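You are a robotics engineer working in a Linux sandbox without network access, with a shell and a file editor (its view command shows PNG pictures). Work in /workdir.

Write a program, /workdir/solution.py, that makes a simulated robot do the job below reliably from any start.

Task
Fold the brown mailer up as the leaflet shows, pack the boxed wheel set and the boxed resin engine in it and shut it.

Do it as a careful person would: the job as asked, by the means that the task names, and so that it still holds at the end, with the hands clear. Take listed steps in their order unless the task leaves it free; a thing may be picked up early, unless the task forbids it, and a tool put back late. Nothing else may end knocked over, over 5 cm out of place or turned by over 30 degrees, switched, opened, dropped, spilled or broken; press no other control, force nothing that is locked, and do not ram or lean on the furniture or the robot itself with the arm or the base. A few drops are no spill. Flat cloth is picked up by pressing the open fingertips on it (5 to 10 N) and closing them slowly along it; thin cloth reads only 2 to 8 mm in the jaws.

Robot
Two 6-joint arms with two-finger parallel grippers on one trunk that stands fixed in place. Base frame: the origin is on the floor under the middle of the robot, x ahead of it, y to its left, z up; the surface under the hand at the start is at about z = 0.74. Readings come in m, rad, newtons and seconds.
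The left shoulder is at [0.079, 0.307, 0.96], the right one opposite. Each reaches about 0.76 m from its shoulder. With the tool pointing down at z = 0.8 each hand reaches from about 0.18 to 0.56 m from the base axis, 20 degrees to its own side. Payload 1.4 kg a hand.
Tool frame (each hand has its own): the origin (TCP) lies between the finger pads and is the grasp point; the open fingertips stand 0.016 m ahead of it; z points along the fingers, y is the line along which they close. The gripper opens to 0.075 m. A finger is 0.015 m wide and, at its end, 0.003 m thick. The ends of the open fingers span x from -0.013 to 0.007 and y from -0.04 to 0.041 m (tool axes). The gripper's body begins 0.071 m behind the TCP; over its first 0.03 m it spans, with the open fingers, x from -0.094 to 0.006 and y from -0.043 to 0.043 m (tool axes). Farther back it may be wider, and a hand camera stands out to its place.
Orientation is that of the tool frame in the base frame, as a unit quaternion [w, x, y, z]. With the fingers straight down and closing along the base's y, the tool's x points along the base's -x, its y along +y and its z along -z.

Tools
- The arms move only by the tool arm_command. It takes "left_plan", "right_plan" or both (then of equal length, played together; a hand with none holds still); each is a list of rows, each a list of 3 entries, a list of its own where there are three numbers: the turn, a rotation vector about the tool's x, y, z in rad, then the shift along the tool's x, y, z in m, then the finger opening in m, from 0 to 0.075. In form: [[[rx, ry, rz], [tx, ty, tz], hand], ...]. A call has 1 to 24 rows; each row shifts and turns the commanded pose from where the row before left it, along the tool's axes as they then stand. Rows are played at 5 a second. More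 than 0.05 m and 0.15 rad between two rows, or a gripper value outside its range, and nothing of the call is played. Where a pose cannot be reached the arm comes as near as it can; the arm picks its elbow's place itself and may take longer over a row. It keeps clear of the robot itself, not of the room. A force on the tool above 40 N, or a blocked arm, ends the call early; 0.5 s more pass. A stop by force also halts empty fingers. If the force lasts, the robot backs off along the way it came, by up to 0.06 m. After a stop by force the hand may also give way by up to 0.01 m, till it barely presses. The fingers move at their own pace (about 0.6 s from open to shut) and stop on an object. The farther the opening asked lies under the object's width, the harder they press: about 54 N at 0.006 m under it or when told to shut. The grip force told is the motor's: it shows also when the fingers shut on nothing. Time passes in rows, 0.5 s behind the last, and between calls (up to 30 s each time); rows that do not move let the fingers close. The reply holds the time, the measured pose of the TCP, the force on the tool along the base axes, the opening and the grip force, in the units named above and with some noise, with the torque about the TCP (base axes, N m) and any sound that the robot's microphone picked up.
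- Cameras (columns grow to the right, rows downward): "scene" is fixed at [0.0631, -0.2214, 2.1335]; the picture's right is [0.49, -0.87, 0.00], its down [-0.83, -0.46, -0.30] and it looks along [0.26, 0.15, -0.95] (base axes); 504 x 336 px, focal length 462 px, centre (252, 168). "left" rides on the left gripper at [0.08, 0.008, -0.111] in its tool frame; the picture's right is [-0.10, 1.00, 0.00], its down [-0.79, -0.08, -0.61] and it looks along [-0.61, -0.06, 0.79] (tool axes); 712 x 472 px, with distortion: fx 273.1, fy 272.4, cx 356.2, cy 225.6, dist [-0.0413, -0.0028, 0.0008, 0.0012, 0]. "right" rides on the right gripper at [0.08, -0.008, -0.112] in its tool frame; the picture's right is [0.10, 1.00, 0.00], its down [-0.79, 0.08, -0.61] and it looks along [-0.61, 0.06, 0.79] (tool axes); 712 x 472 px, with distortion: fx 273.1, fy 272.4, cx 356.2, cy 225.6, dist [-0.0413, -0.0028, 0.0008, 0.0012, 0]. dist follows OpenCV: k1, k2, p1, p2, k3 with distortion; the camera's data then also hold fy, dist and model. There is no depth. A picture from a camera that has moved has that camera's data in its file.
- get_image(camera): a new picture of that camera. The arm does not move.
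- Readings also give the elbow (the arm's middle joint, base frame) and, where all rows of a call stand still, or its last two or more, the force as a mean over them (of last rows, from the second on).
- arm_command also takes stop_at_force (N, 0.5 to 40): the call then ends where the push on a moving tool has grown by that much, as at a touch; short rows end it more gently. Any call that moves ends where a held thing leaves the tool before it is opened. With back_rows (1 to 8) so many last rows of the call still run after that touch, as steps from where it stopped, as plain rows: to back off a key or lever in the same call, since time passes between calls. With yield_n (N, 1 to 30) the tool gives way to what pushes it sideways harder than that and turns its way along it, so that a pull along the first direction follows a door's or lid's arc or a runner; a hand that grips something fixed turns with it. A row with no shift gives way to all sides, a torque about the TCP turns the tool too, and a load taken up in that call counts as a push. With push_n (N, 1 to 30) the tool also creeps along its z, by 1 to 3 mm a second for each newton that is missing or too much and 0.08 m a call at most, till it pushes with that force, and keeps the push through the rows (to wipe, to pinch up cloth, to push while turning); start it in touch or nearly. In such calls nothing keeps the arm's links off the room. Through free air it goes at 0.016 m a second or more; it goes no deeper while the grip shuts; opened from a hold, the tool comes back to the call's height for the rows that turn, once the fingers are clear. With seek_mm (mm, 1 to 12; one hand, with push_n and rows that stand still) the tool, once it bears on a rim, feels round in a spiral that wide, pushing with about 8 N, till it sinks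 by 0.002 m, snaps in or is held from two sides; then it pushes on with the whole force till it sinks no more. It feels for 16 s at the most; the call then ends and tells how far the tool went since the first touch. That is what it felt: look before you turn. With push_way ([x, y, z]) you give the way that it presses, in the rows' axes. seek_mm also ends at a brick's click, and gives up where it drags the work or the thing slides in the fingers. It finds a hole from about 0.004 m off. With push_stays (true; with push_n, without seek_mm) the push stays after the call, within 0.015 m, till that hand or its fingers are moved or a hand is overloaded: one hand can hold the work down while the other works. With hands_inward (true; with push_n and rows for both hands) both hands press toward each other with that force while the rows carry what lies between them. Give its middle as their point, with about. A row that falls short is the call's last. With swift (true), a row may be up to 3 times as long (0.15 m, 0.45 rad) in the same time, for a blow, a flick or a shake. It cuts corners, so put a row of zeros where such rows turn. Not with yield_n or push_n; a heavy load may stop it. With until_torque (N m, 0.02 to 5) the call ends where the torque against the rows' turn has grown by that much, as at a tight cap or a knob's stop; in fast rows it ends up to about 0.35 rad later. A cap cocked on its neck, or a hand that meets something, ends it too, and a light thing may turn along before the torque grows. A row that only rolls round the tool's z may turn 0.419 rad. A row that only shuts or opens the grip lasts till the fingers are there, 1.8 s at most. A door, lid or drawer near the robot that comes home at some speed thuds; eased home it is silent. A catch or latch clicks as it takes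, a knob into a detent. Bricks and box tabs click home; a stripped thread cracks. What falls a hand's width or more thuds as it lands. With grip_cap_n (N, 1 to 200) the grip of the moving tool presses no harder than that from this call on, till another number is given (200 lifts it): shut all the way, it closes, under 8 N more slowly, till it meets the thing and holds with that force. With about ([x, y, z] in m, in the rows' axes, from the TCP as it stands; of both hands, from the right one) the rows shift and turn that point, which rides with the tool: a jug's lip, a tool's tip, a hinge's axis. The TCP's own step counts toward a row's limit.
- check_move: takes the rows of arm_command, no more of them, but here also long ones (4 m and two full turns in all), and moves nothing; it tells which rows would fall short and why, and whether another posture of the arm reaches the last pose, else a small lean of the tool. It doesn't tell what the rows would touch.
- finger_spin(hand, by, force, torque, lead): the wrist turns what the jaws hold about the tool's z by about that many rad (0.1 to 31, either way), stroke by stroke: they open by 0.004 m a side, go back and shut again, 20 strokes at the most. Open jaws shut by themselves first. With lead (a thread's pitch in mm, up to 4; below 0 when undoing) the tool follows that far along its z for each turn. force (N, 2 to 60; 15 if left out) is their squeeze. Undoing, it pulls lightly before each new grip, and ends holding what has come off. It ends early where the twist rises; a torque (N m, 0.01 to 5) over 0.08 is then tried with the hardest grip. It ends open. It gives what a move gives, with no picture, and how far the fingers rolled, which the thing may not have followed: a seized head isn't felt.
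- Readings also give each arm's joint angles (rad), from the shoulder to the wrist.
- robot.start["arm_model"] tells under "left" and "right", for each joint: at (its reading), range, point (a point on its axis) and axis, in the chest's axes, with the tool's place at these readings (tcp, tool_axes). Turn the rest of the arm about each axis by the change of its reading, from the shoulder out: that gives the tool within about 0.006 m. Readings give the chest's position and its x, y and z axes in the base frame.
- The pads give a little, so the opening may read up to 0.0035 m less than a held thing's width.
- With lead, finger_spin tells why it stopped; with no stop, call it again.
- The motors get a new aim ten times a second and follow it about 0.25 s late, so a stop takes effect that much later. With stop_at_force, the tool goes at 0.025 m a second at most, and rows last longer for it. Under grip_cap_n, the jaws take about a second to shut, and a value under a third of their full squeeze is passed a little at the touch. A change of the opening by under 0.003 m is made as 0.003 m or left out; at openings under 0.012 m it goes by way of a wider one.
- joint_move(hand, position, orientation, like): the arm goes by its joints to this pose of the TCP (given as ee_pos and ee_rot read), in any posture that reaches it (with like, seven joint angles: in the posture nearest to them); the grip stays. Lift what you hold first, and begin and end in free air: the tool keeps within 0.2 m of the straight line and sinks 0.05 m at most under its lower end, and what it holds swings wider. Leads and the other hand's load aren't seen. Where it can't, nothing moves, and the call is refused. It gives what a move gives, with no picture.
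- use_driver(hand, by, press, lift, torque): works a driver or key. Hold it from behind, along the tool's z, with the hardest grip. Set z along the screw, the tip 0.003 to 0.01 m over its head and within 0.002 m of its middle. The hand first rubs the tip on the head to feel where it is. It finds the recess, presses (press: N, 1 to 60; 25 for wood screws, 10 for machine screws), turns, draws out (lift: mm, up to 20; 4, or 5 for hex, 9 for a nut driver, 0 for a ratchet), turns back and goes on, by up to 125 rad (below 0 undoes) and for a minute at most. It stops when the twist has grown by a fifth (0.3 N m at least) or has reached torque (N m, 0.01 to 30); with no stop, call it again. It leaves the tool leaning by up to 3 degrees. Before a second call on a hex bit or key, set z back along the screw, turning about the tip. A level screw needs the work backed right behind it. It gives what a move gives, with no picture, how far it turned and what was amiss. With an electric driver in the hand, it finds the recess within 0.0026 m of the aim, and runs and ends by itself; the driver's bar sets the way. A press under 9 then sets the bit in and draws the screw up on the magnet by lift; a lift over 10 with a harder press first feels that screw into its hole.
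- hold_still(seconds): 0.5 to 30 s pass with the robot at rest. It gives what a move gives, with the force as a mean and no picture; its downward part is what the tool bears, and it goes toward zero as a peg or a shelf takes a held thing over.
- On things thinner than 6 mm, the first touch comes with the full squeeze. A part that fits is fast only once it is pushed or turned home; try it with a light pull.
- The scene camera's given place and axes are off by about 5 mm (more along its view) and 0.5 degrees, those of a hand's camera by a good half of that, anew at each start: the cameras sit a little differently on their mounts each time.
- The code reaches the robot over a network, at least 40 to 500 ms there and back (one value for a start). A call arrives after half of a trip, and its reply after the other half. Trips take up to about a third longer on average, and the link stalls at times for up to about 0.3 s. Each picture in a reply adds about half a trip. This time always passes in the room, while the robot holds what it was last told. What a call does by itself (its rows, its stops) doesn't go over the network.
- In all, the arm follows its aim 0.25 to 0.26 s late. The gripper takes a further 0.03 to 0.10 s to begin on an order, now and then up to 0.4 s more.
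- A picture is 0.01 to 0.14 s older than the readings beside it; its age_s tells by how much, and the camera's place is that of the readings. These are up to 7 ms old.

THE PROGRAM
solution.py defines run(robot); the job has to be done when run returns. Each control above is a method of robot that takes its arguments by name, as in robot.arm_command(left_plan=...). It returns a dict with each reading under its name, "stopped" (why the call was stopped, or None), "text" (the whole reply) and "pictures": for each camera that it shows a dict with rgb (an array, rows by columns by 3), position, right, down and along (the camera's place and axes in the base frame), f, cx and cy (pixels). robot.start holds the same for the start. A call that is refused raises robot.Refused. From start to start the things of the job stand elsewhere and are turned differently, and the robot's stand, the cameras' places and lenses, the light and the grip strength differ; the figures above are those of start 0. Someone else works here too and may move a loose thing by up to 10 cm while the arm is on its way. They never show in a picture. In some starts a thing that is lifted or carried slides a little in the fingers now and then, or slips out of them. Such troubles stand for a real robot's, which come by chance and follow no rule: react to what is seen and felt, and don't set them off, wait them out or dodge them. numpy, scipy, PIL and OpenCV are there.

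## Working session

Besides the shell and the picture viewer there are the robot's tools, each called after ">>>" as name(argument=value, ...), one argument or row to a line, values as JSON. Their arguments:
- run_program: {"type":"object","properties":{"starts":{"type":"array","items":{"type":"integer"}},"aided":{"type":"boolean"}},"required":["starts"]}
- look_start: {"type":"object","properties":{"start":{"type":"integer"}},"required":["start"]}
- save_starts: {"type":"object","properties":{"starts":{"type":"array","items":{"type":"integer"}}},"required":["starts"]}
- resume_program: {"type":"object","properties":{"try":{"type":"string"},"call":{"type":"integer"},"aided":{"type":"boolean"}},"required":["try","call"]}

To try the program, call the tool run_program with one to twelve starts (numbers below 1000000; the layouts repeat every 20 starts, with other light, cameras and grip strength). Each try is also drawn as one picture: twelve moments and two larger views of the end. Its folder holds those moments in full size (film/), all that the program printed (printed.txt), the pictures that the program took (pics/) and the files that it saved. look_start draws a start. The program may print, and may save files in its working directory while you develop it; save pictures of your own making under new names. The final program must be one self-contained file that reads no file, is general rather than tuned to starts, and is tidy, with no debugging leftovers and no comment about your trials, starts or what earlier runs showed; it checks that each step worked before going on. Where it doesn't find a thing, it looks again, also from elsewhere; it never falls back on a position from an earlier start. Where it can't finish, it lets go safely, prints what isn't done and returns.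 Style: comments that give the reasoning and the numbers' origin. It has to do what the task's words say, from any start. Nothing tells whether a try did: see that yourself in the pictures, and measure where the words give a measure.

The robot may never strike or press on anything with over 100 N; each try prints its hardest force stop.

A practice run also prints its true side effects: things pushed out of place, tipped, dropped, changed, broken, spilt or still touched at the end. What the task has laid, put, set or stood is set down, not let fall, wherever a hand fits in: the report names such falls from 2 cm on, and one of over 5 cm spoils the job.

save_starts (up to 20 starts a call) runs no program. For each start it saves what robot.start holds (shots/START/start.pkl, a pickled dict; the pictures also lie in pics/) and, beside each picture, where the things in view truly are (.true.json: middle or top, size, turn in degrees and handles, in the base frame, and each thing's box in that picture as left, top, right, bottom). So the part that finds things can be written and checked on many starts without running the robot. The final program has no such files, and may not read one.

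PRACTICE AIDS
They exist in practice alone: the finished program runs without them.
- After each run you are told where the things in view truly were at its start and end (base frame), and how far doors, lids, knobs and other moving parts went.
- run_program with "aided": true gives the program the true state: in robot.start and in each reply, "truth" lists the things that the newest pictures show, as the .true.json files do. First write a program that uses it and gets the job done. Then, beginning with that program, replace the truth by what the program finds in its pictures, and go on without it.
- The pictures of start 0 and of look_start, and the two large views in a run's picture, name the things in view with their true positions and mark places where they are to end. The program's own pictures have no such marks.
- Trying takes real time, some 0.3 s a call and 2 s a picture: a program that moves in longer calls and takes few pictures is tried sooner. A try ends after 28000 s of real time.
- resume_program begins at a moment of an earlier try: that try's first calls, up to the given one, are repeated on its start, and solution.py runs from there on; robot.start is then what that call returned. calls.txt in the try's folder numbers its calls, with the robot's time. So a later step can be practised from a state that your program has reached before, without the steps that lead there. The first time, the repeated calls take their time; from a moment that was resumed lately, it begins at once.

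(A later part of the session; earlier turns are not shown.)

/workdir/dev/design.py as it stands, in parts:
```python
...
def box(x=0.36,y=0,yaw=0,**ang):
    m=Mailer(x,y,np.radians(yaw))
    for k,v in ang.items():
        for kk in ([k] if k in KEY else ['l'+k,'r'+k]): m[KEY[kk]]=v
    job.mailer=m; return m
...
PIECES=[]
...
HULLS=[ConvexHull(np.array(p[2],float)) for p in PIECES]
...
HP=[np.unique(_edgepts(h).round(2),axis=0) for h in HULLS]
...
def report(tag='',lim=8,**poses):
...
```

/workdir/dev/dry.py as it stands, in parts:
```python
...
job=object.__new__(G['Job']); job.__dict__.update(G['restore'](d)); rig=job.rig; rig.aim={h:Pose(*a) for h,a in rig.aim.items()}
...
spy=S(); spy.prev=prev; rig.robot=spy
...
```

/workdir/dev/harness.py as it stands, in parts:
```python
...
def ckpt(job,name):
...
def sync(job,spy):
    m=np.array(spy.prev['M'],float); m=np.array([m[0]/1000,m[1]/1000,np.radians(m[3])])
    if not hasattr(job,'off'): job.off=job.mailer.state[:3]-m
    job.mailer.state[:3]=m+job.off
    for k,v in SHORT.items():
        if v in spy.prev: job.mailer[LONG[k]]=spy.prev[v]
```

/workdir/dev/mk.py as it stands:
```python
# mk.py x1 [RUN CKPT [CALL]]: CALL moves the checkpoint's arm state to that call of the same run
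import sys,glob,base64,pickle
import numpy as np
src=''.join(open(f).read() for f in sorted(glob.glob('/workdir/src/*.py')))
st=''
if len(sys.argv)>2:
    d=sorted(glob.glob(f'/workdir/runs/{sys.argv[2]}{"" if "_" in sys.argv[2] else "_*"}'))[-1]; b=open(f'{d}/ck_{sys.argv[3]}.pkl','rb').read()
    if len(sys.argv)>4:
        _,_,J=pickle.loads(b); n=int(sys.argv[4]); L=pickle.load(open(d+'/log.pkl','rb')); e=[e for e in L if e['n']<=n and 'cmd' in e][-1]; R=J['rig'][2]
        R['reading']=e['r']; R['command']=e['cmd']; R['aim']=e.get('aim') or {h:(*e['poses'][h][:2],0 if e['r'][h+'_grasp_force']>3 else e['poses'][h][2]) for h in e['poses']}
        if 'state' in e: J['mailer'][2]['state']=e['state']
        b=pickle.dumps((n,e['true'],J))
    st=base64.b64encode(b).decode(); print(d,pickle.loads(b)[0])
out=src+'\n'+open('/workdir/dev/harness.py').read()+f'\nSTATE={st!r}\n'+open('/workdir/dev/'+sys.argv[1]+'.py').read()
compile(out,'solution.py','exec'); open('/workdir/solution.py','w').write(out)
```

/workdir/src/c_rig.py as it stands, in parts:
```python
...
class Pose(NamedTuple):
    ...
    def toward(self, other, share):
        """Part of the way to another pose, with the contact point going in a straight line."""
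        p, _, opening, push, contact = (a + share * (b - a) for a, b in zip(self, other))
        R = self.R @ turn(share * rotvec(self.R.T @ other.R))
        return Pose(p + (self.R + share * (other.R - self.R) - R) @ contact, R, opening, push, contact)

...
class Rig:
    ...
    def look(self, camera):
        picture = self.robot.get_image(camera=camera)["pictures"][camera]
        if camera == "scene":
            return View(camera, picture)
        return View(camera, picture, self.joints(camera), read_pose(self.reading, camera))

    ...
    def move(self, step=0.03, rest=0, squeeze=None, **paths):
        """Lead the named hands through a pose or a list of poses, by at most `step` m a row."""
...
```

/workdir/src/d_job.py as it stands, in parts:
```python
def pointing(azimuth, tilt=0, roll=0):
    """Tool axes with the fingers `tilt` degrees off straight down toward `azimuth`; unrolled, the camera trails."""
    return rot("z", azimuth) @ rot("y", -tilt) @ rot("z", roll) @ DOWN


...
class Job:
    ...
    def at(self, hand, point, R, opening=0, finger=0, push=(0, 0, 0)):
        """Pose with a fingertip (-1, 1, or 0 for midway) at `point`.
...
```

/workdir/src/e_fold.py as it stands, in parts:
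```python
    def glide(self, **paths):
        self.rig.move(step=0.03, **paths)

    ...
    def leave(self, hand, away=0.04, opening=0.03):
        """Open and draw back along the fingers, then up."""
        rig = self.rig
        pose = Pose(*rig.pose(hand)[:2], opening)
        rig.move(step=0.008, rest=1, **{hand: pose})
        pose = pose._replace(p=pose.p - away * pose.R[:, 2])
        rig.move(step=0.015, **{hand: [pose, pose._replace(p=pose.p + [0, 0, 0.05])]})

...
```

```bash
cd /workdir && cat src/b_vision.py dev/dry.py dev/design.py dev/why.py dev/log.sh dev/show.py dev/load.py
```

```text
# --------------------------------------------------------------------------- pictures

class View:
    """A picture with its camera; `q` and `tool` are the readings of the arm that carries it."""

    def __init__(self, name, picture, q=None, tool=None):
        self.name, self.q, self.tool = name, q, tool
        self.rgb = np.asarray(picture["rgb"])
        self.focal = np.array([picture["f"], picture.get("fy", picture["f"])])
        self.centre = np.array([picture["cx"], picture["cy"]]) - 0.5
        self.dist = np.asarray(picture.get("dist", np.zeros(5)), float)
        axes = np.array([picture["right"], picture["down"], picture["along"]]).T
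        self.told = np.array(picture["position"], float), turn(rotvec(axes))
        self.eye, self.axes = self.told
        colour = self.rgb.astype(np.float32)
        self.log = np.log((colour[..., 0] + colour[..., 1]) / 2 + 8)
        # Card and wood are warm in colour. The robot's grey parts and the leaflet are not.
        soft = cv2.GaussianBlur(colour, (0, 0), 1.0)
        foreign = ((soft[..., 0] < 60) | (soft[..., 0] - soft[..., 2] < 26)).astype(np.uint8)
        foreign = cv2.morphologyEx(foreign, cv2.MORPH_OPEN, np.ones((5, 5), np.uint8))
        self.usable = 1 - cv2.dilate(foreign, np.ones((7, 7), np.uint8))

    def correct(self, twist):
        """Put the camera at its told pose, shifted and turned by twist."""
        self.eye, self.axes = self.told[0] + twist[:3], turn(twist[3:]) @ self.told[1]

    def project(self, points):
        """Pixels of points; those out of the lens's field go far off the picture."""
        c = (points - self.eye) @ self.axes
        xy = c[..., :2] / np.maximum(c[..., 2:], 1e-3)
        x, y, r2 = xy[..., 0], xy[..., 1], dot(xy, xy)
        k1, k2, p1, p2, k3 = self.dist
        gain = 1 + r2 * (k1 + r2 * (k2 + r2 * k3))
        bent = np.stack([x * gain + 2 * p1 * x * y + p2 * (r2 + 2 * x * x),
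                         y * gain + p1 * (r2 + 2 * y * y) + 2 * p2 * x * y], -1)
        return np.where(((r2 < 4) & (c[..., 2] > 0.01))[..., None], bent * self.focal + self.centre, -1000.0)

    @staticmethod
    def sample(image, pixels, how=cv2.INTER_LINEAR):
        grid = pixels.astype(np.float32).reshape(pixels.shape[0], -1, 2)
        return cv2.remap(image, grid, None, how).reshape(pixels.shape[:-1] + image.shape[2:])

    def evidence(self, mailer, reach):
        """How much the picture looks like an edge at up to `reach` pixels across each visible mark."""
        k, at, normal, face = mailer.marks(self.eye)
        sight = unit(self.eye - at)
        crease = MARK_CREASE[k]
        cut_shows = (dot(sight, normal) > 0.12) & ~crease
        at = at + face * (np.sign(dot(sight, face)) * ~cut_shows * CARD / 2 * MM)[:, None]
        pixel = self.project(at)
        along = unit(self.project(at + np.cross(face, normal) * MM) - pixel)
        across = along[:, ::-1] * [-1, 1]
        across *= np.sign(dot(self.project(at + normal * MM) - pixel, across))[:, None]
        offsets = np.arange(-reach - 6, reach + 6.1, 0.5)
        line = pixel[:, None] + offsets[:, None] * across[:, None]
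        profile = np.mean([self.sample(self.log, line + i * along[:, None]) for i in (-1.5, -0.5, 0.5, 1.5)], 0)
        usable = self.sample(self.usable, line, cv2.INTER_NEAREST)
        usable = cv2.erode(usable, np.ones((1, 9), np.uint8))
        # Flat on the table, a far edge is a step to the brighter wood, a near edge a thin dark
        # line (the cut face) and a crease a wide, faint one.
        step = gaussian_filter1d(profile, 1.6, order=1) * 6
        thin = gaussian_filter1d(profile, 2.2, order=2) * 14
        wide = gaussian_filter1d(profile, 4.0, order=2) * 60
        strength = np.where(crease[:, None], wide, np.where(cut_shows[:, None], thin, step))
        strength = np.tanh(np.maximum(strength, 0) / 0.15) * usable
        return k, at, pixel, across, offsets[12:-12], strength[:, 12:-12], usable[:, len(offsets) // 2] > 0

    def slopes(self, mailer, k, at, pixel, across):
        """Pixels that each mark moves across its edge with the camera's twist and the mailer's state."""
        g = np.stack([dot(self.project(at + e * 1e-4) - pixel, across) for e in np.eye(3)], 1) / 1e-4
        g[np.abs(g).max(1) > 1e5] = 0
        return np.hstack([-g, -np.cross(at - self.eye, g), dot(mailer.motion(k, at), g[:, None])])


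def fit(view, mailer, mean, cov, start=None, widths=(8, 5, 3, 2, 1.4, 1.2)):
    """Fit [camera twist, change of the mailer's state], with a Gaussian prior, to the picture's edges.

    Returns the values, the picture's information on them and, for each mark, how well it found
    an edge (nan where it is hidden)."""
    z = (mean if start is None else start).copy()
    for width in widths:
        view.correct(z[:6])
        shape = mailer.moved(z[6:])
        k, at, pixel, across, offsets, strength, usable = view.evidence(shape, int(2.5 * width) + 1)
        J = view.slopes(shape, k, at, pixel, across)
        before, after = np.roll(strength, 1, 1), np.roll(strength, -1, 1)
        peaks = ((strength >= before) & (strength > after)) * strength ** 2
        places = offsets + np.clip((before - after) / 4 / np.minimum(before + after - 2 * strength, -1e-9), -0.25, 0.25)
        z0 = z
        for _ in range(5):
            pull = peaks * np.exp(-0.5 * ((places - (J @ (z - z0))[:, None]) / width) ** 2)
            total = pull.sum(1)
            found = total / (total + 0.1)
            # Neighbouring marks err alike, so about ten of them count as one measurement.
            weighted = J.T * found / (10 * width ** 2)
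            info = weighted @ J
            target = weighted @ ((pull * places).sum(1) / (total + 1e-9) + J @ (z0 - mean))
            z = mean + cov @ np.linalg.solve(info @ cov + np.eye(len(z)), target)
    view.correct(z[:6])
    support = np.full(len(MARK_PANEL), np.nan)
    support[k[usable]] = found[usable]
    return z, info, support


def search_blank(view):
    """The likeliest (x, y, yaw) of the flat blank, by matching edge directions on the table's plane."""
    cell = 0.003
    xs, ys = np.arange(-0.1, 0.9, cell), np.arange(-0.65, 0.65, cell)
    plane = np.stack(np.broadcast_arrays(xs[:, None], ys, TABLE + CARD * MM), -1)
    pixels = view.project(plane)
    flat = cv2.GaussianBlur(view.sample(cv2.GaussianBlur(view.log, (0, 0), 0.7), pixels), (0, 0), 0.8)
    usable = cv2.erode(view.sample(view.usable, pixels, cv2.INTER_NEAREST), np.ones((7, 7), np.uint8))
    gx, gy = np.gradient(flat)
    slope = gx + 1j * gy
    # Doubling the angle makes both signs of an edge alike; the wide mean takes out the wood's grain.
    field = slope ** 2 / (np.abs(slope) ** 2 + 0.015 ** 2) * usable
    field = np.dstack([field.real, field.imag]).astype(np.float32)
    field = (cv2.GaussianBlur(field, (0, 0), 1.2) - cv2.GaussianBlur(field, (0, 0), 6)) * usable[..., None]
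    spectrum = np.fft.fft2(field[..., 0] + 1j * field[..., 1], (360, 450))
    best = (-np.inf,)
    for yaw in np.radians(np.arange(-60, 61, 2.5)):
        R = turn([0, 0, yaw])
        cells = np.round(MARK_AT @ R.T / cell).astype(int)
        pattern = np.zeros(spectrum.shape, complex)
        pattern[cells[:, 0], cells[:, 1]] = (MARK_NORMAL @ R.T @ [1, 1j, 0]) ** 2
        match = np.fft.ifft2(spectrum * np.conj(np.fft.fft2(pattern))).real[:len(xs), :len(ys)]
        i, j = np.unravel_index(match.argmax(), match.shape)
        best = max(best, (match[i, j], xs[i], ys[j], yaw))
    return best


def find_fingertip(view, expected):
    """The pixel of a dark fingertip before a bright ground near `expected`, or None."""
    u, v = np.round(expected).astype(int) - 24
    zoom = 4
    patch = cv2.resize(view.rgb[v:v + 48, u:u + 48, 0].astype(np.float32), None, fx=zoom, fy=zoom)
    dark, ground = np.percentile(patch, 3), np.median(patch[:20 * zoom])
    _, labels, stats, _ = cv2.connectedComponentsWithStats((patch < (dark + ground) / 2).astype(np.uint8))
    if ground < 2 * dark or len(stats) < 2:
        return None
    rows, columns = np.nonzero(labels == 1 + stats[1:, cv2.CC_STAT_AREA].argmax())
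    top = rows < rows.min() + 3 * zoom
    # The top three rows of a clean tip are four to seven pixels wide.
    if rows.min() == 0 or not 9 < top.sum() / zoom ** 2 < 24 or (rows < rows.min() + 10 * zoom).sum() > 130 * zoom ** 2:
        return None
    return np.array([u, v - 1.7]) + (np.array([columns[top].mean(), rows[top].mean()]) + 0.5) / zoom - 0.5


class Calibration:
    """A Kalman filter over the arms' errors, the cameras' mounts and the flat blank's place."""

    ARM = {"left": slice(0, 15), "right": slice(15, 30)}
    MOUNT = {"left": slice(30, 36), "right": slice(36, 42), "scene": slice(42, 48)}
    PLACE = slice(48, 51)
    PLAY = np.radians([0.2, 0.15, 0.15, 0.25, 0.25, 0.35])   # backlash, anew in each picture
    FINGERTIPS = np.array([[0.005, -0.0398, 0.0165], [0.005, 0.0398, 0.0165]])

    def __init__(self, arms):
        self.arms = arms
        mount = np.r_[[0.003] * 3, [0.005] * 3]
        self.x = np.zeros(51)
        self.cov = np.diag(np.r_[Arm.SPREAD, Arm.SPREAD, mount, mount, 2.5 * mount, 0.03, 0.03, 0.08] ** 2)

    def basis(self, view):
        """The camera's twist for each entry of the state, and the covariance of the rest of it."""
        A, play = np.zeros((6, 51)), np.zeros((6, 6))
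        if view.name == "scene":
            A[:, self.MOUNT["scene"]] = np.eye(6)
        else:
            arm = self.arms[view.name]
            A[:, self.ARM[view.name]] = arm.error_basis(view.q, view.told[0])
            A[:, self.MOUNT[view.name]] = np.kron(np.eye(2), view.tool[1])
            play = arm.jacobian(view.q, view.told[0]) * self.PLAY
        return A, play @ play.T

    def error(self, hand, q):
        """Shift and turn from the read pose of a hand to its true one."""
        p, R, _, _ = self.arms[hand].forward(q)
        lever = R @ CAMERA       # the model was fitted at the camera
        twist = self.arms[hand].error_basis(q, p + lever) @ self.x[self.ARM[hand]]
        return twist[:3] + lever - turn(twist[3:]) @ lever, turn(twist[3:])

    def learn_mount(self, view):
        """Where the open fingertips show in the picture tells how the camera sits on the hand."""
        p, R = view.tool
        tips = p + self.FINGERTIPS @ R.T

        def pixels(mount):
            view.correct(np.kron(np.eye(2), R) @ mount)
            return view.project(tips).ravel()

        expected = pixels(np.zeros(6))
        seen = [find_fingertip(view, e) for e in expected.reshape(2, 2)]
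        if any(s is None for s in seen):
            return False
        H = np.zeros((4, 51))
        H[:, self.MOUNT[view.name]] = np.array([pixels(e * 1e-3) - expected for e in np.eye(6)]).T / 1e-3
        surprise = np.ravel(seen) - expected - H @ self.x
        S = H @ self.cov @ H.T + 0.4 ** 2 * np.eye(4)
        if surprise @ np.linalg.solve(S, surprise) > 25:
            return False
        gain = self.cov @ H.T @ np.linalg.inv(S)
        self.x, self.cov = self.x + gain @ surprise, self.cov - gain @ S @ gain.T
        return True

    def match(self, view, blank):
        """Fit the flat blank from several first guesses. Returns the marks' support and the new x, cov."""
        camera, play = self.basis(view)
        A = np.zeros((6 + len(blank.state), 51))
        A[:6], A[6:9, self.PLACE] = camera, np.eye(3)
        mean, cov = A @ self.x, A @ self.cov @ A.T
        cov[:6, :6] += play
        results = [fit(view, blank, mean, cov, start) for start in first_guesses(view, blank, mean, cov)]
        z, info, support = max(results, key=lambda result: np.nansum(result[2]))
        A, cov, info = A[:9], cov[:9, :9], info[:9, :9]
        gain = self.cov @ A.T @ np.linalg.inv(cov)
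        shrink = cov - np.linalg.inv(np.linalg.inv(cov) + info)
        return support, self.x + gain @ (z - mean)[:9], self.cov - gain @ shrink @ gain.T


def first_guesses(view, mailer, mean, cov, count=3):
    """The prior's mean, and those of many draws from the prior that put the most marks on edges."""
    view.correct(mean[:6])
    shape = mailer.moved(mean[6:])
    reach = 60
    k, at, pixel, across, _, strength, _ = view.evidence(shape, reach)
    J = view.slopes(shape, k, at, pixel, across)
    values, vectors = np.linalg.eigh(cov)
    root = vectors * np.sqrt(np.maximum(values, 0))
    random = np.random.default_rng(0)
    draws = random.standard_normal((3000, len(mean)))
    for blur, jitter in ((4, 0.3), (3, 0.15), (2, 0.08), (1.5, 0)):
        soft = gaussian_filter1d(strength, 2 * blur) - gaussian_filter1d(strength, 8 * blur)
        soft[:, [0, -1]] = 0
        cells = np.clip(2 * (draws @ (J @ root).T + reach) + 0.5, 0, 4 * reach).astype(int)
        draws = draws[np.argsort(-soft[np.arange(len(k)), cells].sum(1))[:40]]
        if jitter:
            draws = np.repeat(draws, 50, 0) + jitter * random.standard_normal((2000, len(mean)))
    return [mean] + [mean + root @ d for d in draws[:count * 8:8]]


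# kinematic dry run of solution.py: reach, body and arm-arm margins
import sys
D={}; exec(open('/workdir/dev/design.py').read(),D)
G={}; exec(open('/workdir/solution.py').read(),G); np=G['np']; import pickle,base64,os,traceback
n,prev,d=pickle.loads(base64.b64decode(G['STATE'])); Pose=G['Pose']; HANDS=G['HANDS']
job=object.__new__(G['Job']); job.__dict__.update(G['restore'](d)); rig=job.rig; rig.aim={h:Pose(*a) for h,a in rig.aim.items()}
class S:
    verbose=False; log=[]
    def __getattr__(s,k): return lambda **kw:{}
spy=S(); spy.prev=prev; rig.robot=spy
for a in sys.argv[1:]:
    k,v=a.split('='); 
    if k=='x': job.mailer.state[0]=float(v)
    else: prev[k]=float(v)
G['sync'](job,spy)
for a in sys.argv[1:]:
    if a[:2]=='x=': job.mailer.state[0]=float(a[2:])
G['ckpt']=lambda *a:None; G['sync']=lambda *a,**k:None; rig.look=lambda c:None
Q={h:rig.joints(h) for h in HANDS}; cur={h:Pose(*rig.command[h],rig.aim[h].opening) for h in HANDS}; T=[0]; LAST=[0]
def where(): return ' < '.join([SRC[f.lineno-1].strip()[:50] for f in traceback.extract_stack() if f.name not in('<module>','where','play','move','glide','plan','go')][::-1][:2])
SRC=open('/workdir/solution.py').read().split('\n')
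def play(poses,squeeze=None,*a,**k):
    bd=gap=99
    for i in range(max(map(len,poses.values()))):
        T[0]+=0.2
        for h in poses: cur[h]=poses[h][i]; Q[h]=rig.arms[h].inverse(cur[h].p,cur[h].R,Q[h])[0]
        if i%2 and i<len(poses[h])-1: continue
        C={h:D['cloud'](h,cur[h],Q[h]) for h in HANDS}
        for h in poses: c,r=C[h]; bd=min(bd,(np.hypot(np.maximum(c[:,0]-150,0),np.maximum(c[:,2]-880,0))-r).min())
        (a,ra),(b,rb)=C.values(); gap=min(gap,(np.linalg.norm(a[:,None]-b,axis=2)-ra[:,None]-rb).min())
    T[0]+=0.8
    for h in poses:
        r=rig.reading; rig.command[h]=cur[h][:2]; r[h+'_ee_pos']=cur[h].p; r[h+'_ee_rot']=np.roll(G['Rotation'].from_matrix(cur[h].R).as_quat(),1); r[h+'_joint angles']=np.insert(Q[h],2,0); r[h+'_grip_width']=cur[h].opening+(0.008 if squeeze==9 else 0); r[h+'_grasp_force']=10
    hits=[h[0]+':%s:%.0f(%s@%.0f)'%(k,*v) for h in HANDS for k,v in D['clear'](rig.aim[h]._replace(opening=max(rig.aim[h].opening,0.003)),job.mailer,lim=5).items() if v[2]>42]
    if hits and hits!=LAST[0]: print('near',*hits,where()[-50:])
    LAST[0]=hits
    if bd<20 or gap<15: print('body %.0f gap %.0f'%(bd,gap),where())
rig.play=play
plan0=rig.plan
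def plan(paths,step):
    r=plan0(paths,step)
    if r is None:
        print('UNREACHABLE',[['j%d:%.0f'%(x[2]+1,x[1]) for x in [D['reach'](h,P) for P in paths[h]]] for h in paths],where())
        for h in paths: Q[h]=D['reach'](h,paths[h][-1])[0]
        return {h:[Pose(*rig.arms[h].forward(Q[h])[:2],paths[h][-1].opening)] for h in paths}
    return r
rig.plan=plan
G['experiment'](job,spy); print('dry ok, %.0f s'%T[0])
exec(open('/workdir/dev/load.py').read())
from scipy.spatial import ConvexHull
np.set_printoptions(precision=1)
job=load_job('011','cal'); rig=job.rig; arms=rig.arms; rig.calibration.x[:]=0; at=job.at
KEY={v:LONG[k] for k,v in SHORT.items()}
def box(x=0.36,y=0,yaw=0,**ang):
    m=Mailer(x,y,np.radians(yaw))
    for k,v in ang.items():
        for kk in ([k] if k in KEY else ['l'+k,'r'+k]): m[KEY[kk]]=v
    job.mailer=m; return m
def _cyl(x,r,z0,z1): return [(x+r*np.cos(a),r*np.sin(a),z) for a in np.arange(8)*np.pi/4 for z in(z0,z1)]
def _blk(x0,x1,y0,y1,z): return [(x,y,z) for x in(x0,x1) for y in(y0,y1)]
PIECES=[]
for s in(-1,1):
    PIECES+=[('f%+d'%s,s,_blk(-4,7,0,3*s,16)+_blk(-45,7,0,16*s,-30)),('u%+d'%s,s,_blk(-45,7,0,16*s,-30)+_blk(-88,7,0,23*s,-58)+_blk(-88,7,0,23*s,-71))]
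PIECES+=[('palm',0,_blk(-94,6,-43,43,-71)+_blk(-94,6,-43,43,-98)),('cyl',0,_cyl(-44,32,-98,-215)),('cam',0,_blk(70,105,-22,22,-102)+_blk(70,105,-22,22,-138)),('rod',0,_blk(-15,80,-12,12,-118)+_blk(-15,80,-12,12,-130))]
HULLS=[ConvexHull(np.array(p[2],float)) for p in PIECES]
def _edgepts(h):
    E={tuple(sorted((a,b))) for s in h.simplices for a in s for b in s if a!=b}
    return np.vstack([np.linspace(h.points[a],h.points[b],7) for a,b in E])
HP=[np.unique(_edgepts(h).round(2),axis=0) for h in HULLS]
def _grid(i):
    o=np.array(PANELS[NAMES[i]][3]); pts=[np.linspace(a,b,int(np.linalg.norm(a-b)/2)+2) for a,b in zip(o,np.roll(o,-1,0))]
    return np.c_[np.vstack(pts),np.zeros(sum(map(len,pts)))]
GRID=[_grid(i) for i in range(len(NAMES))]
SH={v:k for k,v in KEY.items()}; SH['bottom']='bot'
def clear(P,m=None,lim=8):
    m=m or job.mailer; Rs,ts=m.frames(); out={}
    for (name,s,_),h,hp in zip(PIECES,HULLS,HP):
        o=P.p*1000+P.R@[0,s*P.opening*500,0]; W=hp@P.R.T+o
        out['table']=min(out.get('table',(99,)),(W[:,2].min()-740,name,16-hp[W[:,2].argmin(),2]))
        for i,n in enumerate(NAMES):
            L=(GRID[i]@Rs[i].T+ts[i]*1000-o)@P.R; d=(L@h.equations[:,:3].T+h.equations[:,3]).max(1)-1.4; k=d.argmin(); best=(d[k],name,16-L[k,2])
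            A=(W-ts[i]*1000)@Rs[i]; e=np.maximum((A@BOUNDS[i][:,:3].T+BOUNDS[i][:,3]*1000).max(1),np.abs(A[:,2])-1.4); k=e.argmin()
            out[SH[n]]=min(out.get(SH[n],(99,)),best,(e[k],name,16-hp[k,2]))
    return {k:v for k,v in out.items() if v[0]<lim}
Q0={h:np.array([0,0.2,1.6,1.3,1.57,0]) for h in HANDS}
def reach(h,P,q=None):
    best=None
    for q0 in([q] if q is not None else [])+[Q0[h]]:
        q1,miss=arms[h].inverse(P.p,P.R,q0); q1,miss=arms[h].inverse(P.p,P.R,q1)
        if best is None or miss<best[1]-1e-4: best=(q1,miss)
        if miss<1e-3: break
    q1,miss=best; lim=arms[h].limits; mg=np.degrees(np.minimum(q1-lim[:,0],lim[:,1]-q1))
    return q1,(mg.min() if miss<1e-3 else -miss*1000),mg.argmin()
def cloud(h,P,q):
    pts=[(hp[::3]+[0,s*P.opening*500,0])@P.R.T+P.p*1000 for (_,s,_),hp in zip(PIECES,HP)]
    p,R,PP,A=arms[h].forward(q); w=p+R@[-0.044,0,-0.167]; j4=PP[3]+A[3]*((w-PP[3])@A[3]); el=PP[2]+A[2]*((w-PP[2])@A[2])
    S=np.array([w+A[4]*0.06,j4]+[j4+(el-j4)*s for s in(.25,.5)])*1000; pts=np.vstack(pts)
    return np.vstack([pts,S]),np.r_[np.zeros(len(pts)),42,45,35,35]
def report(tag='',lim=8,**poses):
    s=str(tag); C={}
    for h,P in poses.items():
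        q,mg,j=reach(h,P); C[h]=c,r=cloud(h,P,q)
        bd=(np.hypot(np.maximum(c[:,0]-150,0),np.maximum(c[:,2]-880,0))-r).min()
        s+=' |%s j%d:%.0f'%(h[0].upper(),j+1,mg)+(' body%.0f'%bd if bd<25 else '')+' '+' '.join('%s:%.0f(%s@%.0f)'%(k,*v) for k,v in clear(P,lim=lim).items())
    if len(C)==2:
        (a,ra),(b,rb)=C.values(); s+=' |gap %.0f'%(np.linalg.norm(a[:,None]-b,axis=2)-ra[:,None]-rb).min()
    print(s)
def render(poses,m=None,az=-60,el=30,size=400,scale=1.0):
    m=m or job.mailer; Rs,ts=m.frames(); Rv=rot('z',az)@rot('y',el); pts=[];col=[]
    light=unit(np.array([-.3,.4,1]))
    for i,n in enumerate(NAMES):
        o=np.array(PANELS[n][3]); g=np.stack(np.meshgrid(np.arange(o[:,0].min(),o[:,0].max(),.6/scale),np.arange(o[:,1].min(),o[:,1].max(),.6/scale),[0]),-1).reshape(-1,3)
        e=(g@BOUNDS[i][:,:3].T+BOUNDS[i][:,3]*1000).max(1); g=g[e<0]; e=e[e<0]
        pts.append(g@Rs[i].T+ts[i]*1000); col.append(np.outer(np.where(e>-1,.3,.65+.35*abs(Rs[i][:,2]@light)),[235,180,120]))
    for P in poses:
        for (name,s,_),h in zip(PIECES,HULLS):
            for tri,eq in zip(h.simplices,h.equations):
                T=(h.points[tri]+[0,s*P.opening*500,0])@P.R.T+P.p*1000; n=int(max(np.linalg.norm(T-np.roll(T,1,0),axis=1))*1.5*scale)+2
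                u,v=np.meshgrid(np.linspace(0,1,n),np.linspace(0,1,n)); k=u+v<=1
                pts.append(T[0]+np.outer(u[k],T[1]-T[0])+np.outer(v[k],T[2]-T[0])); col.append(np.tile(np.array([90,110,200] if name=='cam' else [130,130,135])*(.8+.4*(P.R@eq[:3])@light),(k.sum(),1)))
    c=(np.vstack(pts)-m.origin*1000-[0,0,70])@Rv; col=np.vstack(col); k=np.argsort(-c[:,0]); c=c[k]; col=col[k]
    u=(size/2-c[:,1]*scale).astype(int); v=(size/2-c[:,2]*scale).astype(int); k=(u>=0)&(u<size)&(v>=0)&(v<size)
    im=np.full((size,size,3),245,np.uint8); im[v[k],u[k]]=np.clip(col[k],0,255); return im
def toward(dx,dy,roll_az):
    """tool pointing (dx,dy,-1); camera side toward azimuth roll_az"""
    z=unit(np.array([np.tan(np.radians(dx)),np.tan(np.radians(dy)),-1.])); return turn(unit(np.cross([0,0,-1],z))*np.arccos(-z[2]))@rot('z',roll_az+180)@DOWN
# contacts and a sketch at logged calls: why.py RUN n n n [az]
exec(open('/workdir/dev/design.py').read())
run=sys.argv[1]; ns=[int(a) for a in sys.argv[2:] if a.isdigit()]; azs=[float(a[3:]) for a in sys.argv if a.startswith('az=')]
j=load_job(run,'end'); ims=[]; poses={h:Pose(*j.rig.aim[h][:3]) for h in HANDS}
for e in load_log(run):
    poses.update({h:Pose(*p) for h,p in e.get('poses',{}).items()})
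    if e['n'] not in ns: continue
    t=dict(e['true']); M=t.pop('M'); m=box(M[0]/1000,M[1]/1000,M[3],**{k:v for k,v in t.items() if k in KEY}); m.state[:3]+=getattr(j,'off',0)
    report(e['n'],lim=4,**poses)
    for az in azs: ims.append(render(poses.values(),az=az,el=25,scale=1.1))
if ims: sheet(ims,'v/a.png',min(4,len(ims)),(380,380))
cd /workdir; date +%T; d=$(ls -dt runs/* | head -1); cat $d/log.txt
import sys,glob,os
from PIL import Image,ImageDraw
a=sys.argv[1:]
d=sorted(glob.glob('/workdir/runs/*'),key=os.path.getmtime)[-1]
if a and a[0].startswith('r='): d=sorted(glob.glob(f'/workdir/runs/{a.pop(0)[2:]}*'))[-1]
cols=3; w=500
if a and a[0].startswith('c='): cols=int(a.pop(0)[2:]); w=min(1000,1500//cols)
fs=[f for f in sorted(glob.glob(d+'/pics/*.png')) if not os.path.basename(f).startswith('000')]
if a and a[0] in('scene','left','right'): k=a.pop(0); fs=[f for f in fs if k in os.path.basename(f)]
if a: fs=eval('fs['+a[0]+']') if ':' in a[0] else [fs[int(i)] for i in a[0].split(',')]
if not fs: sys.exit('no pictures')
h=w*2//3; W=Image.new('RGB',(w*cols,h*((len(fs)+cols-1)//cols)))
for i,f in enumerate(fs):
    im=Image.open(f); im=im if 'scene' in f else im.rotate(180); im=im.resize((w,h),Image.LANCZOS); ImageDraw.Draw(im).text((3,3),os.path.basename(f),fill=(255,0,0)); W.paste(im,((i%cols)*w,(i//cols)*h))
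W.save('/workdir/v/a.png'); print(d,len(fs))
import glob,pickle,sys
exec(''.join(open(f).read() for f in sorted(glob.glob('/workdir/src/*.py'))))
STATE=''
exec(open('/workdir/dev/harness.py').read()); exec(open('/workdir/dev/dbg.py').read())
def load_job(run,name):
    n,prev,d=pickle.load(open(sorted(glob.glob(f'/workdir/runs/{run}*/ck_{name}.pkl'))[-1],'rb'))
    job=object.__new__(Job); job.__dict__.update(restore(d)); job.rig.aim={h:Pose(*a) for h,a in job.rig.aim.items()}; return job
def load_log(run): return pickle.load(open(sorted(glob.glob(f'/workdir/runs/{run}*/log.pkl'))[-1],'rb'))
```

```bash
cd /workdir && cat runs/056_start16/log.txt; ls runs/056_start16 runs/056_start16/pics runs/056_start16/film; cat shots/16/pics/*scene*.true.json | head -c 6000
```

```text
267  L 6,73,13|6,95,13 F0.1,-0.1,-0.1 g22/1 M=(372,-46,1,2,0) li=116 lfe=90 lbe=90 
268  R -10,107,72|7,143,70 F1.6,-1.0,-2.7 g40/0  
269  R 17,92,40|34,127,38 F2.0,-0.9,-3.5 g40/0  
270  R 27,107,39 F0.8,-0.3,-1.4 g2/57 M=(373,-46,1,1,0) rbe=63 
271  R 17,93,34 F1.4,0.0,-7.1 g2/57 rbe=87 B=90 
272  L 38,82,12|38,105,13 F1.8,-1.5,-1.3 g23/3 M=(392,-42,0,-9,0) li=122 rbe=78 lt=52 
273  L 35,84,12|35,100,12 F0.9,0.0,0.4 g15/4 M=(389,-44,1,-7,0) li=121 rbe=80 lt=56 
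274  R 9,81,31|15,121,31 F1.2,-0.4,-1.8 g40/0 M=(401,-45,1,-2,1) rfe=63 lt=57 rbe=65 
275  R 10,80,89|16,119,89 F1.6,-0.5,-1.9 g40/0 M=(402,-45,1,-1,1) li=120 B=87 
276  R -41,85,80|-59,121,78 F-0.3,-0.0,0.1 g40/0  
277  R -25,92,37|-43,128,35 F-0.5,0.0,1.3 g40/0 M=(402,-45,2,-1,1) 
278  R -32,108,36 F-1.1,0.5,2.1 g2/57 M=(402,-47,2,-1,1) li=121 lt=59 
279  R -27,99,35 F0.3,-0.0,-12.9 g2/57 M=(402,-46,1,0,1) li=120 rfe=80 F=84 
CKPT both 279
280  L 33,80,11|33,90,11 F5.5,-0.9,-10.2 g10/6 M=(417,-52,0,-7,0) li=119 rfe=86 lt=60 F=85 
281  L 32,80,10|33,90,10 F5.4,-1.0,-16.1 g10/6 lt=61 
282  L 32,81,9|33,92,9 F5.6,-1.1,-22.1 g10/7 li=118 
283 pic left  
CKPT pressed 283
284  L 31,80,7|31,93,8 F4.9,-1.6,-21.3 g13/2 li=114 lt=65 B=85 
285  L 31,80,8|32,89,8 F4.7,-0.8,-21.1 g9/57 M=(419,-54,0,-7,0) li=115 rfe=85 lt=64 
286  L 36,64,15|37,90,15 F0.8,0.7,-0.0 g25/0 M=(419,-54,1,-7,0) li=110 lo=89 rfe=86 lfe=89 lt=55 lbe=89 B=83 
287 pic left  
CKPT end 287
runs/056_start16:
calls.txt
ck_both.pkl
ck_end.pkl
ck_pressed.pkl
film
film.png
log.pkl
log.txt
pics
printed.txt
solution.py

runs/056_start16/film:
00_562s.png
01_562s.png
02_562s.png
03_593s.png
04_593s.png
05_593s.png
06_593s.png
07_593s.png
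08_593s.png
09_622s.png
10_622s.png
11_622s.png

runs/056_start16/pics:
334_right.json
334_right.png
352_left.json
352_left.png
356_left.json
356_left.png
{"time_s": 0.0, "things": [{"name": "brown mailer", "centre": [0.39, -0.045, 0.741], "size": [0.186, 0.113, 0.003], "yaw": -90.0, "tilt": 0, "foot_top_z": [0.74, 0.743], "box": [241, 165, 327, 247]}, {"name": "boxed wheel set", "centre": [0.571, 0.189, 0.749], "size": [0.085, 0.048, 0.019], "yaw": -130.0, "tilt": 0, "foot_top_z": [0.74, 0.759], "box": [248, 78, 272, 113]}, {"name": "brown mailer inside", "top": [0.394, -0.045, 0.743], "size": [0.142, 0.086], "yaw": -90.0}, {"name": "boxed resin engine", "centre": [0.573, -0.282, 0.749], "size": [0.075, 0.045, 0.018], "yaw": -49.0, "tilt": 0, "foot_top_z": [0.74, 0.758], "box": [387, 201, 421, 220]}, {"name": "brown mailer right inner wall", "centre": [0.39, -0.239, 0.741], "handles": [[0.39, -0.263, 0.741]], "moves": "turns", "axis": [-1.0, 0.0, 0.0], "pivot": [0.39, -0.208, 0.741], "now": 0.0, "shut_open": [90.0, 0.0], "box": [321, 232, 367, 281]}, {"name": "brown mailer right wall top", "centre": [0.39, -0.205, 0.741], "moves": "turns", "axis": [-1.0, 0.0, 0.0], "pivot": [0.39, -0.202, 0.741], "now": 0.0, "shut_open": [90.0, 0.0], "box": [319, 230, 348, 265]}, {"name": "brown mailer right front ear", "centre": [0.303, -0.16, 0.741], "handles": [[0.307, -0.18, 0.741]], "moves": "turns", "axis": [-1.0, 0.0, 0.0], "pivot": [0.301, -0.135, 0.741], "now": -0.0, "shut_open": [90.0, 0.0], "box": [282, 247, 312, 274]}, {"name": "brown mailer left inner wall", "centre": [0.389, 0.149, 0.741], "handles": [[0.389, 0.172, 0.741]], "moves": "turns", "axis": [1.0, 0.0, 0.0], "pivot": [0.389, 0.118, 0.741], "now": 0.0, "shut_open": [90.0, 0.0], "box": [204, 135, 248, 180]}, {"name":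 "folded blue t-shirt", "centre": [0.56, 0.653, 0.771], "size": [0.215, 0.244, 0.021], "yaw": -89.0, "tilt": 0, "foot_top_z": [0.759, 0.783], "box": [75, 0, 167, 39]}, {"name": "brown mailer right outer wall", "centre": [0.39, -0.17, 0.741], "moves": "turns", "axis": [-1.0, 0.0, 0.0], "pivot": [0.39, -0.139, 0.741], "now": -0.0, "shut_open": [90.0, 0.0], "box": [298, 213, 347, 264]}, {"name": "folded blue t-shirt", "centre": [0.563, 0.657, 0.75], "size": [0.215, 0.244, 0.021], "yaw": -91.0, "tilt": 0, "foot_top_z": [0.738, 0.762], "box": [112, 0, 170, 40]}, {"name": "brown mailer left wall top", "centre": [0.389, 0.115, 0.741], "moves": "turns", "axis": [1.0, 0.0, 0.0], "pivot": [0.389, 0.111, 0.741], "now": 0.0, "shut_open": [90.0, 0.0], "box": [221, 149, 250, 181]}]}
```

```bash
cd /workdir && tail -15 runs/050_start16/log.txt | cut -c1-170; cat > dev/x1.py <<'E'
def experiment(job,spy):
    rig=job.rig; at=job.at; h,o='left','right'
    spy.verbose=True; sync(job,spy)
    def P(x,z,w,tilt=45): return at(h,(x,90-max(w-10,0)/2,z),pointing(0,tilt),w)
    job.leave(o,0.02,0.04); sync(job,spy)
    rig.move(step=0.006,**{h:[P(-5,20,14,24),P(-20,36,13,42)]}); sync(job,spy)
    rig.move(step=0.004,rest=5,squeeze=3,**{h:P(-20,36,0,42)}); sync(job,spy)
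    R=toward(-8,-5,90)
    def Q(z,f=0,y=-87): return at(o,(34,y,z),R,0,0,(0,0,-f))
    job.glide(**{o:[Q(120,0,60),Q(120),Q(80)]})
    rig.move(step=0.004,rest=2,**{o:Q(67)}); rig.look(o)
    ckpt(job,'ridge')
    for f in(5,10,15,20,25,30):
        rig.move(step=0.004,rest=4,**{o:Q(65,f)})
    rig.look(o); rig.look(h)
    for w in(13,17,21):
        rig.move(step=0.004,rest=5,**{h:P(-20,36,w,42)})
    rig.look(o); rig.look(h)
E
python3 dev/mk.py x1 050 deep && python3 dev/dry.py | head
```

```text
233  L -5,74,47|-5,96,47 F-0.2,-0.4,1.1 g22/2 M=(345,-66,2,2,1) lt=27 li=121 rbe=89 lo=89 lfe=89 B=92 
234  L -4,74,34|-4,96,34 F-0.1,-0.1,-1.7 g22/0 M=(346,-66,0,2,0) li=126 lt=30 lo=90 rbe=88 lfe=90 F=81 
235  L -4,73,20|-4,96,20 F0.2,-0.3,-4.3 g22/2 lt=36 B=90 
236  L -3,86,17|-4,95,17 F-0.4,-0.2,-2.6 g8/52 M=(346,-66,1,2,0) li=123 lt=57 F=82 
237 pic left  
CKPT deep 237
238  L -3,59,37|-4,69,39 F3.8,4.2,-15.3 g10/48 M=(351,-90,10,4,6) li=121 rbe=100 lt=59 ro=6 B=91 {'stopped': 'stopped in row 11 (left hand): the arm was blocked; the comm
[('experiment', 'rig.move(step=0.004,rest=2,**{h:P(18,0,8,-20)})'), ('move', 'self.play({h: rows + rows[-1:] * rest for h, rows in poses.i'), ('play', 'raise Trouble(f"a 
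CKPT end 238
/workdir/runs/050_start16 237
near l:lo:-3(f+1@44) l:lt:-3(u+1@50) nd: pose}) < job.leave(o,0.02,0.04); sync(job,spy)
near l:li:4(f-1@46) rig.move(step=0.006,**{h:[P(-5,20,14,24),P(-20,36,
body 2 gap 49 rig.move(step=0.006,**{h:[P(-5,20,14,24),P(-20,36,
near l:li:-2(f-1@45) rig.move(step=0.004,rest=5,squeeze=3,**{h:P(-20,36
body 2 gap 52 rig.move(step=0.004,rest=5,squeeze=3,**{h:P(-20,36
near l:li:-2(f-1@45) r:L:-8(palm@97) r:T:-8(palm@106) r:lw:-9(u-1@80) job.glide(**{o:[Q(120,0,60),Q(120),Q(80)]})
body 27 gap 11 job.glide(**{o:[Q(120,0,60),Q(120),Q(80)]})
near l:li:-2(f-1@45) r:L:-8(palm@105) r:T:-7(rod@140) r:lw:-12(palm@98) rig.move(step=0.004,rest=2,**{o:Q(67)}); rig.look(
body 99 gap 4 rig.move(step=0.004,rest=2,**{o:Q(67)}); rig.look(
near l:li:-2(f-1@45) r:L:-8(palm@105) r:T:-7(rod@140) r:lw:-14(palm@99) rig.move(step=0.004,rest=4,**{o:Q(65,f)})
```

```bash
cd /workdir && cat > dev/d1.py <<'E'
exec(open('/workdir/dev/design.py').read())
def hgap(P,Q):
    best=99
    for A,B in((P,Q),(Q,P)):
        W=np.vstack([(hp+[0,s*A.opening*500,0])@A.R.T+A.p*1000 for (_,s,_),hp in zip(PIECES,HP)])
        for (n,s,_),h in zip(PIECES,HULLS):
            L=(W-B.p*1000)@B.R-[0,s*B.opening*500,0]; best=min(best,(L@h.equations[:,:3].T+h.equations[:,3]).max(1).min())
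    return round(best)
box(0.346,-0.066,2,F=82,B=86,lfe=90,lbe=90,rfe=65,rbe=65,lo=90,lt=57,li=123,ro=6,ri=20)
for xa,za,ta in((-28,40,33),(-26,42,38)):
  A=at('left',(xa,90,za),pointing(0,ta),10)
  for xb in(15,25):
    for dx,dy,cam in((0,-10,90),(0,-10,60),(5,-30,90),(5,-30,60),(10,-40,90)):
        B=at('right',(xb,-87,69),toward(dx,dy,cam))
        report((xa,ta,xb,dx,dy,cam,'hg',hgap(A,B)),lim=3,left=A,right=B)
E
python3 dev/d1.py
```

```text
(-28, 33, 15, 0, -10, 90, 'hg', -13) |L j3:53 body0 lo:0(f+1@15) lt:0(f+1@16) li:1(f-1@17) |R j4:38 lt:-0(f+1@-1) li:-0(f+1@-1) |gap -48
(-28, 33, 15, 0, -10, 60, 'hg', -16) |L j3:53 body0 lo:0(f+1@15) lt:0(f+1@16) li:1(f-1@17) |R j4:42 L:-4(cam@121) T:-4(cam@121) lt:-0(f+1@-1) li:-0(f+1@-1) |gap -69
(-28, 33, 15, 5, -30, 90, 'hg', -13) |L j3:53 body0 lo:0(f+1@15) lt:0(f+1@16) li:1(f-1@17) |R j4:68 lt:-1(f+1@-1) li:-1(f+1@-1) |gap -38
(-28, 33, 15, 5, -30, 60, 'hg', -25) |L j3:53 body0 lo:0(f+1@15) lt:0(f+1@16) li:1(f-1@17) |R j6:45 L:-1(cam@154) T:-1(cam@154) lt:-1(f+1@-1) li:-1(f+1@-1) |gap -32
(-28, 33, 15, 10, -40, 90, 'hg', -13) |L j3:53 body0 lo:0(f+1@15) lt:0(f+1@16) li:1(f-1@17) |R j3:56 lt:-1(f+1@-1) li:-1(f+1@-1) |gap -15
(-28, 33, 25, 0, -10, 90, 'hg', -12) |L j3:53 body0 lo:0(f+1@15) lt:0(f+1@16) li:1(f-1@17) |R j4:37 L:-2(palm@88) T:-1(palm@106) lt:-0(f+1@-1) li:-0(f+1@-1) lw:-2(palm@89) |gap -39
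(-28, 33, 25, 0, -10, 60, 'hg', -13) |L j3:53 body0 lo:0(f+1@15) lt:0(f+1@16) li:1(f-1@17) |R j4:41 L:-5(cam@122) T:-5(cam@121) lt:-0(f+1@-1) li:-0(f+1@-1) lw:2(palm@91) |gap -62
(-28, 33, 25, 5, -30, 90, 'hg', -12) |L j3:53 body0 lo:0(f+1@15) lt:0(f+1@16) li:1(f-1@17) |R j4:66 lt:-1(f+1@-1) li:-1(f+1@-1) |gap -34
(-28, 33, 25, 5, -30, 60, 'hg', -27) |L j3:53 body0 lo:0(f+1@15) lt:0(f+1@16) li:1(f-1@17) |R j6:44 L:-5(cam@150) T:-5(cam@150) lt:-1(f+1@-1) li:-1(f+1@-1) |gap -33
(-28, 33, 25, 10, -40, 90, 'hg', -13) |L j3:53 body0 lo:0(f+1@15) lt:0(f+1@16) li:1(f-1@17) |R j3:58 lt:-1(f+1@-1) li:-1(f+1@-1) |gap -8
(-26, 38, 15, 0, -10, 90, 'hg', -13) |L j3:50 body0 lo:0(f+1@17) lt:0(f+1@14) li:1(f-1@14) |R j4:38 lt:-0(f+1@-1) li:-0(f+1@-1) |gap -33
(-26, 38, 15, 0, -10, 60, 'hg', -13) |L j3:50 body0 lo:0(f+1@17) lt:0(f+1@14) li:1(f-1@14) |R j4:42 L:-4(cam@121) T:-4(cam@121) lt:-0(f+1@-1) li:-0(f+1@-1) |gap -57
(-26, 38, 15, 5, -30, 90, 'hg', -13) |L j3:50 body0 lo:0(f+1@17) lt:0(f+1@14) li:1(f-1@14) |R j4:68 lt:-1(f+1@-1) li:-1(f+1@-1) |gap -31
(-26, 38, 15, 5, -30, 60, 'hg', -28) |L j3:50 body0 lo:0(f+1@17) lt:0(f+1@14) li:1(f-1@14) |R j6:45 L:-1(cam@154) T:-1(cam@154) lt:-1(f+1@-1) li:-1(f+1@-1) |gap -33
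(-26, 38, 15, 10, -40, 90, 'hg', -12) |L j3:50 body0 lo:0(f+1@17) lt:0(f+1@14) li:1(f-1@14) |R j3:56 lt:-1(f+1@-1) li:-1(f+1@-1) |gap -6
(-26, 38, 25, 0, -10, 90, 'hg', -13) |L j3:50 body0 lo:0(f+1@17) lt:0(f+1@14) li:1(f-1@14) |R j4:37 L:-2(palm@88) T:-1(palm@106) lt:-0(f+1@-1) li:-0(f+1@-1) lw:-2(palm@89) |gap -25
(-26, 38, 25, 0, -10, 60, 'hg', -13) |L j3:50 body0 lo:0(f+1@17) lt:0(f+1@14) li:1(f-1@14) |R j4:41 L:-5(cam@122) T:-5(cam@121) lt:-0(f+1@-1) li:-0(f+1@-1) lw:2(palm@91) |gap -48
(-26, 38, 25, 5, -30, 90, 'hg', -13) |L j3:50 body0 lo:0(f+1@17) lt:0(f+1@14) li:1(f-1@14) |R j4:66 lt:-1(f+1@-1) li:-1(f+1@-1) |gap -25
(-26, 38, 25, 5, -30, 60, 'hg', -24) |L j3:50 body0 lo:0(f+1@17) lt:0(f+1@14) li:1(f-1@14) |R j6:44 L:-5(cam@150) T:-5(cam@150) lt:-1(f+1@-1) li:-1(f+1@-1) |gap -31
(-26, 38, 25, 10, -40, 90, 'hg', -13) |L j3:50 body0 lo:0(f+1@17) lt:0(f+1@14) li:1(f-1@14) |R j3:58 lt:-1(f+1@-1) li:-1(f+1@-1) |gap -4
```

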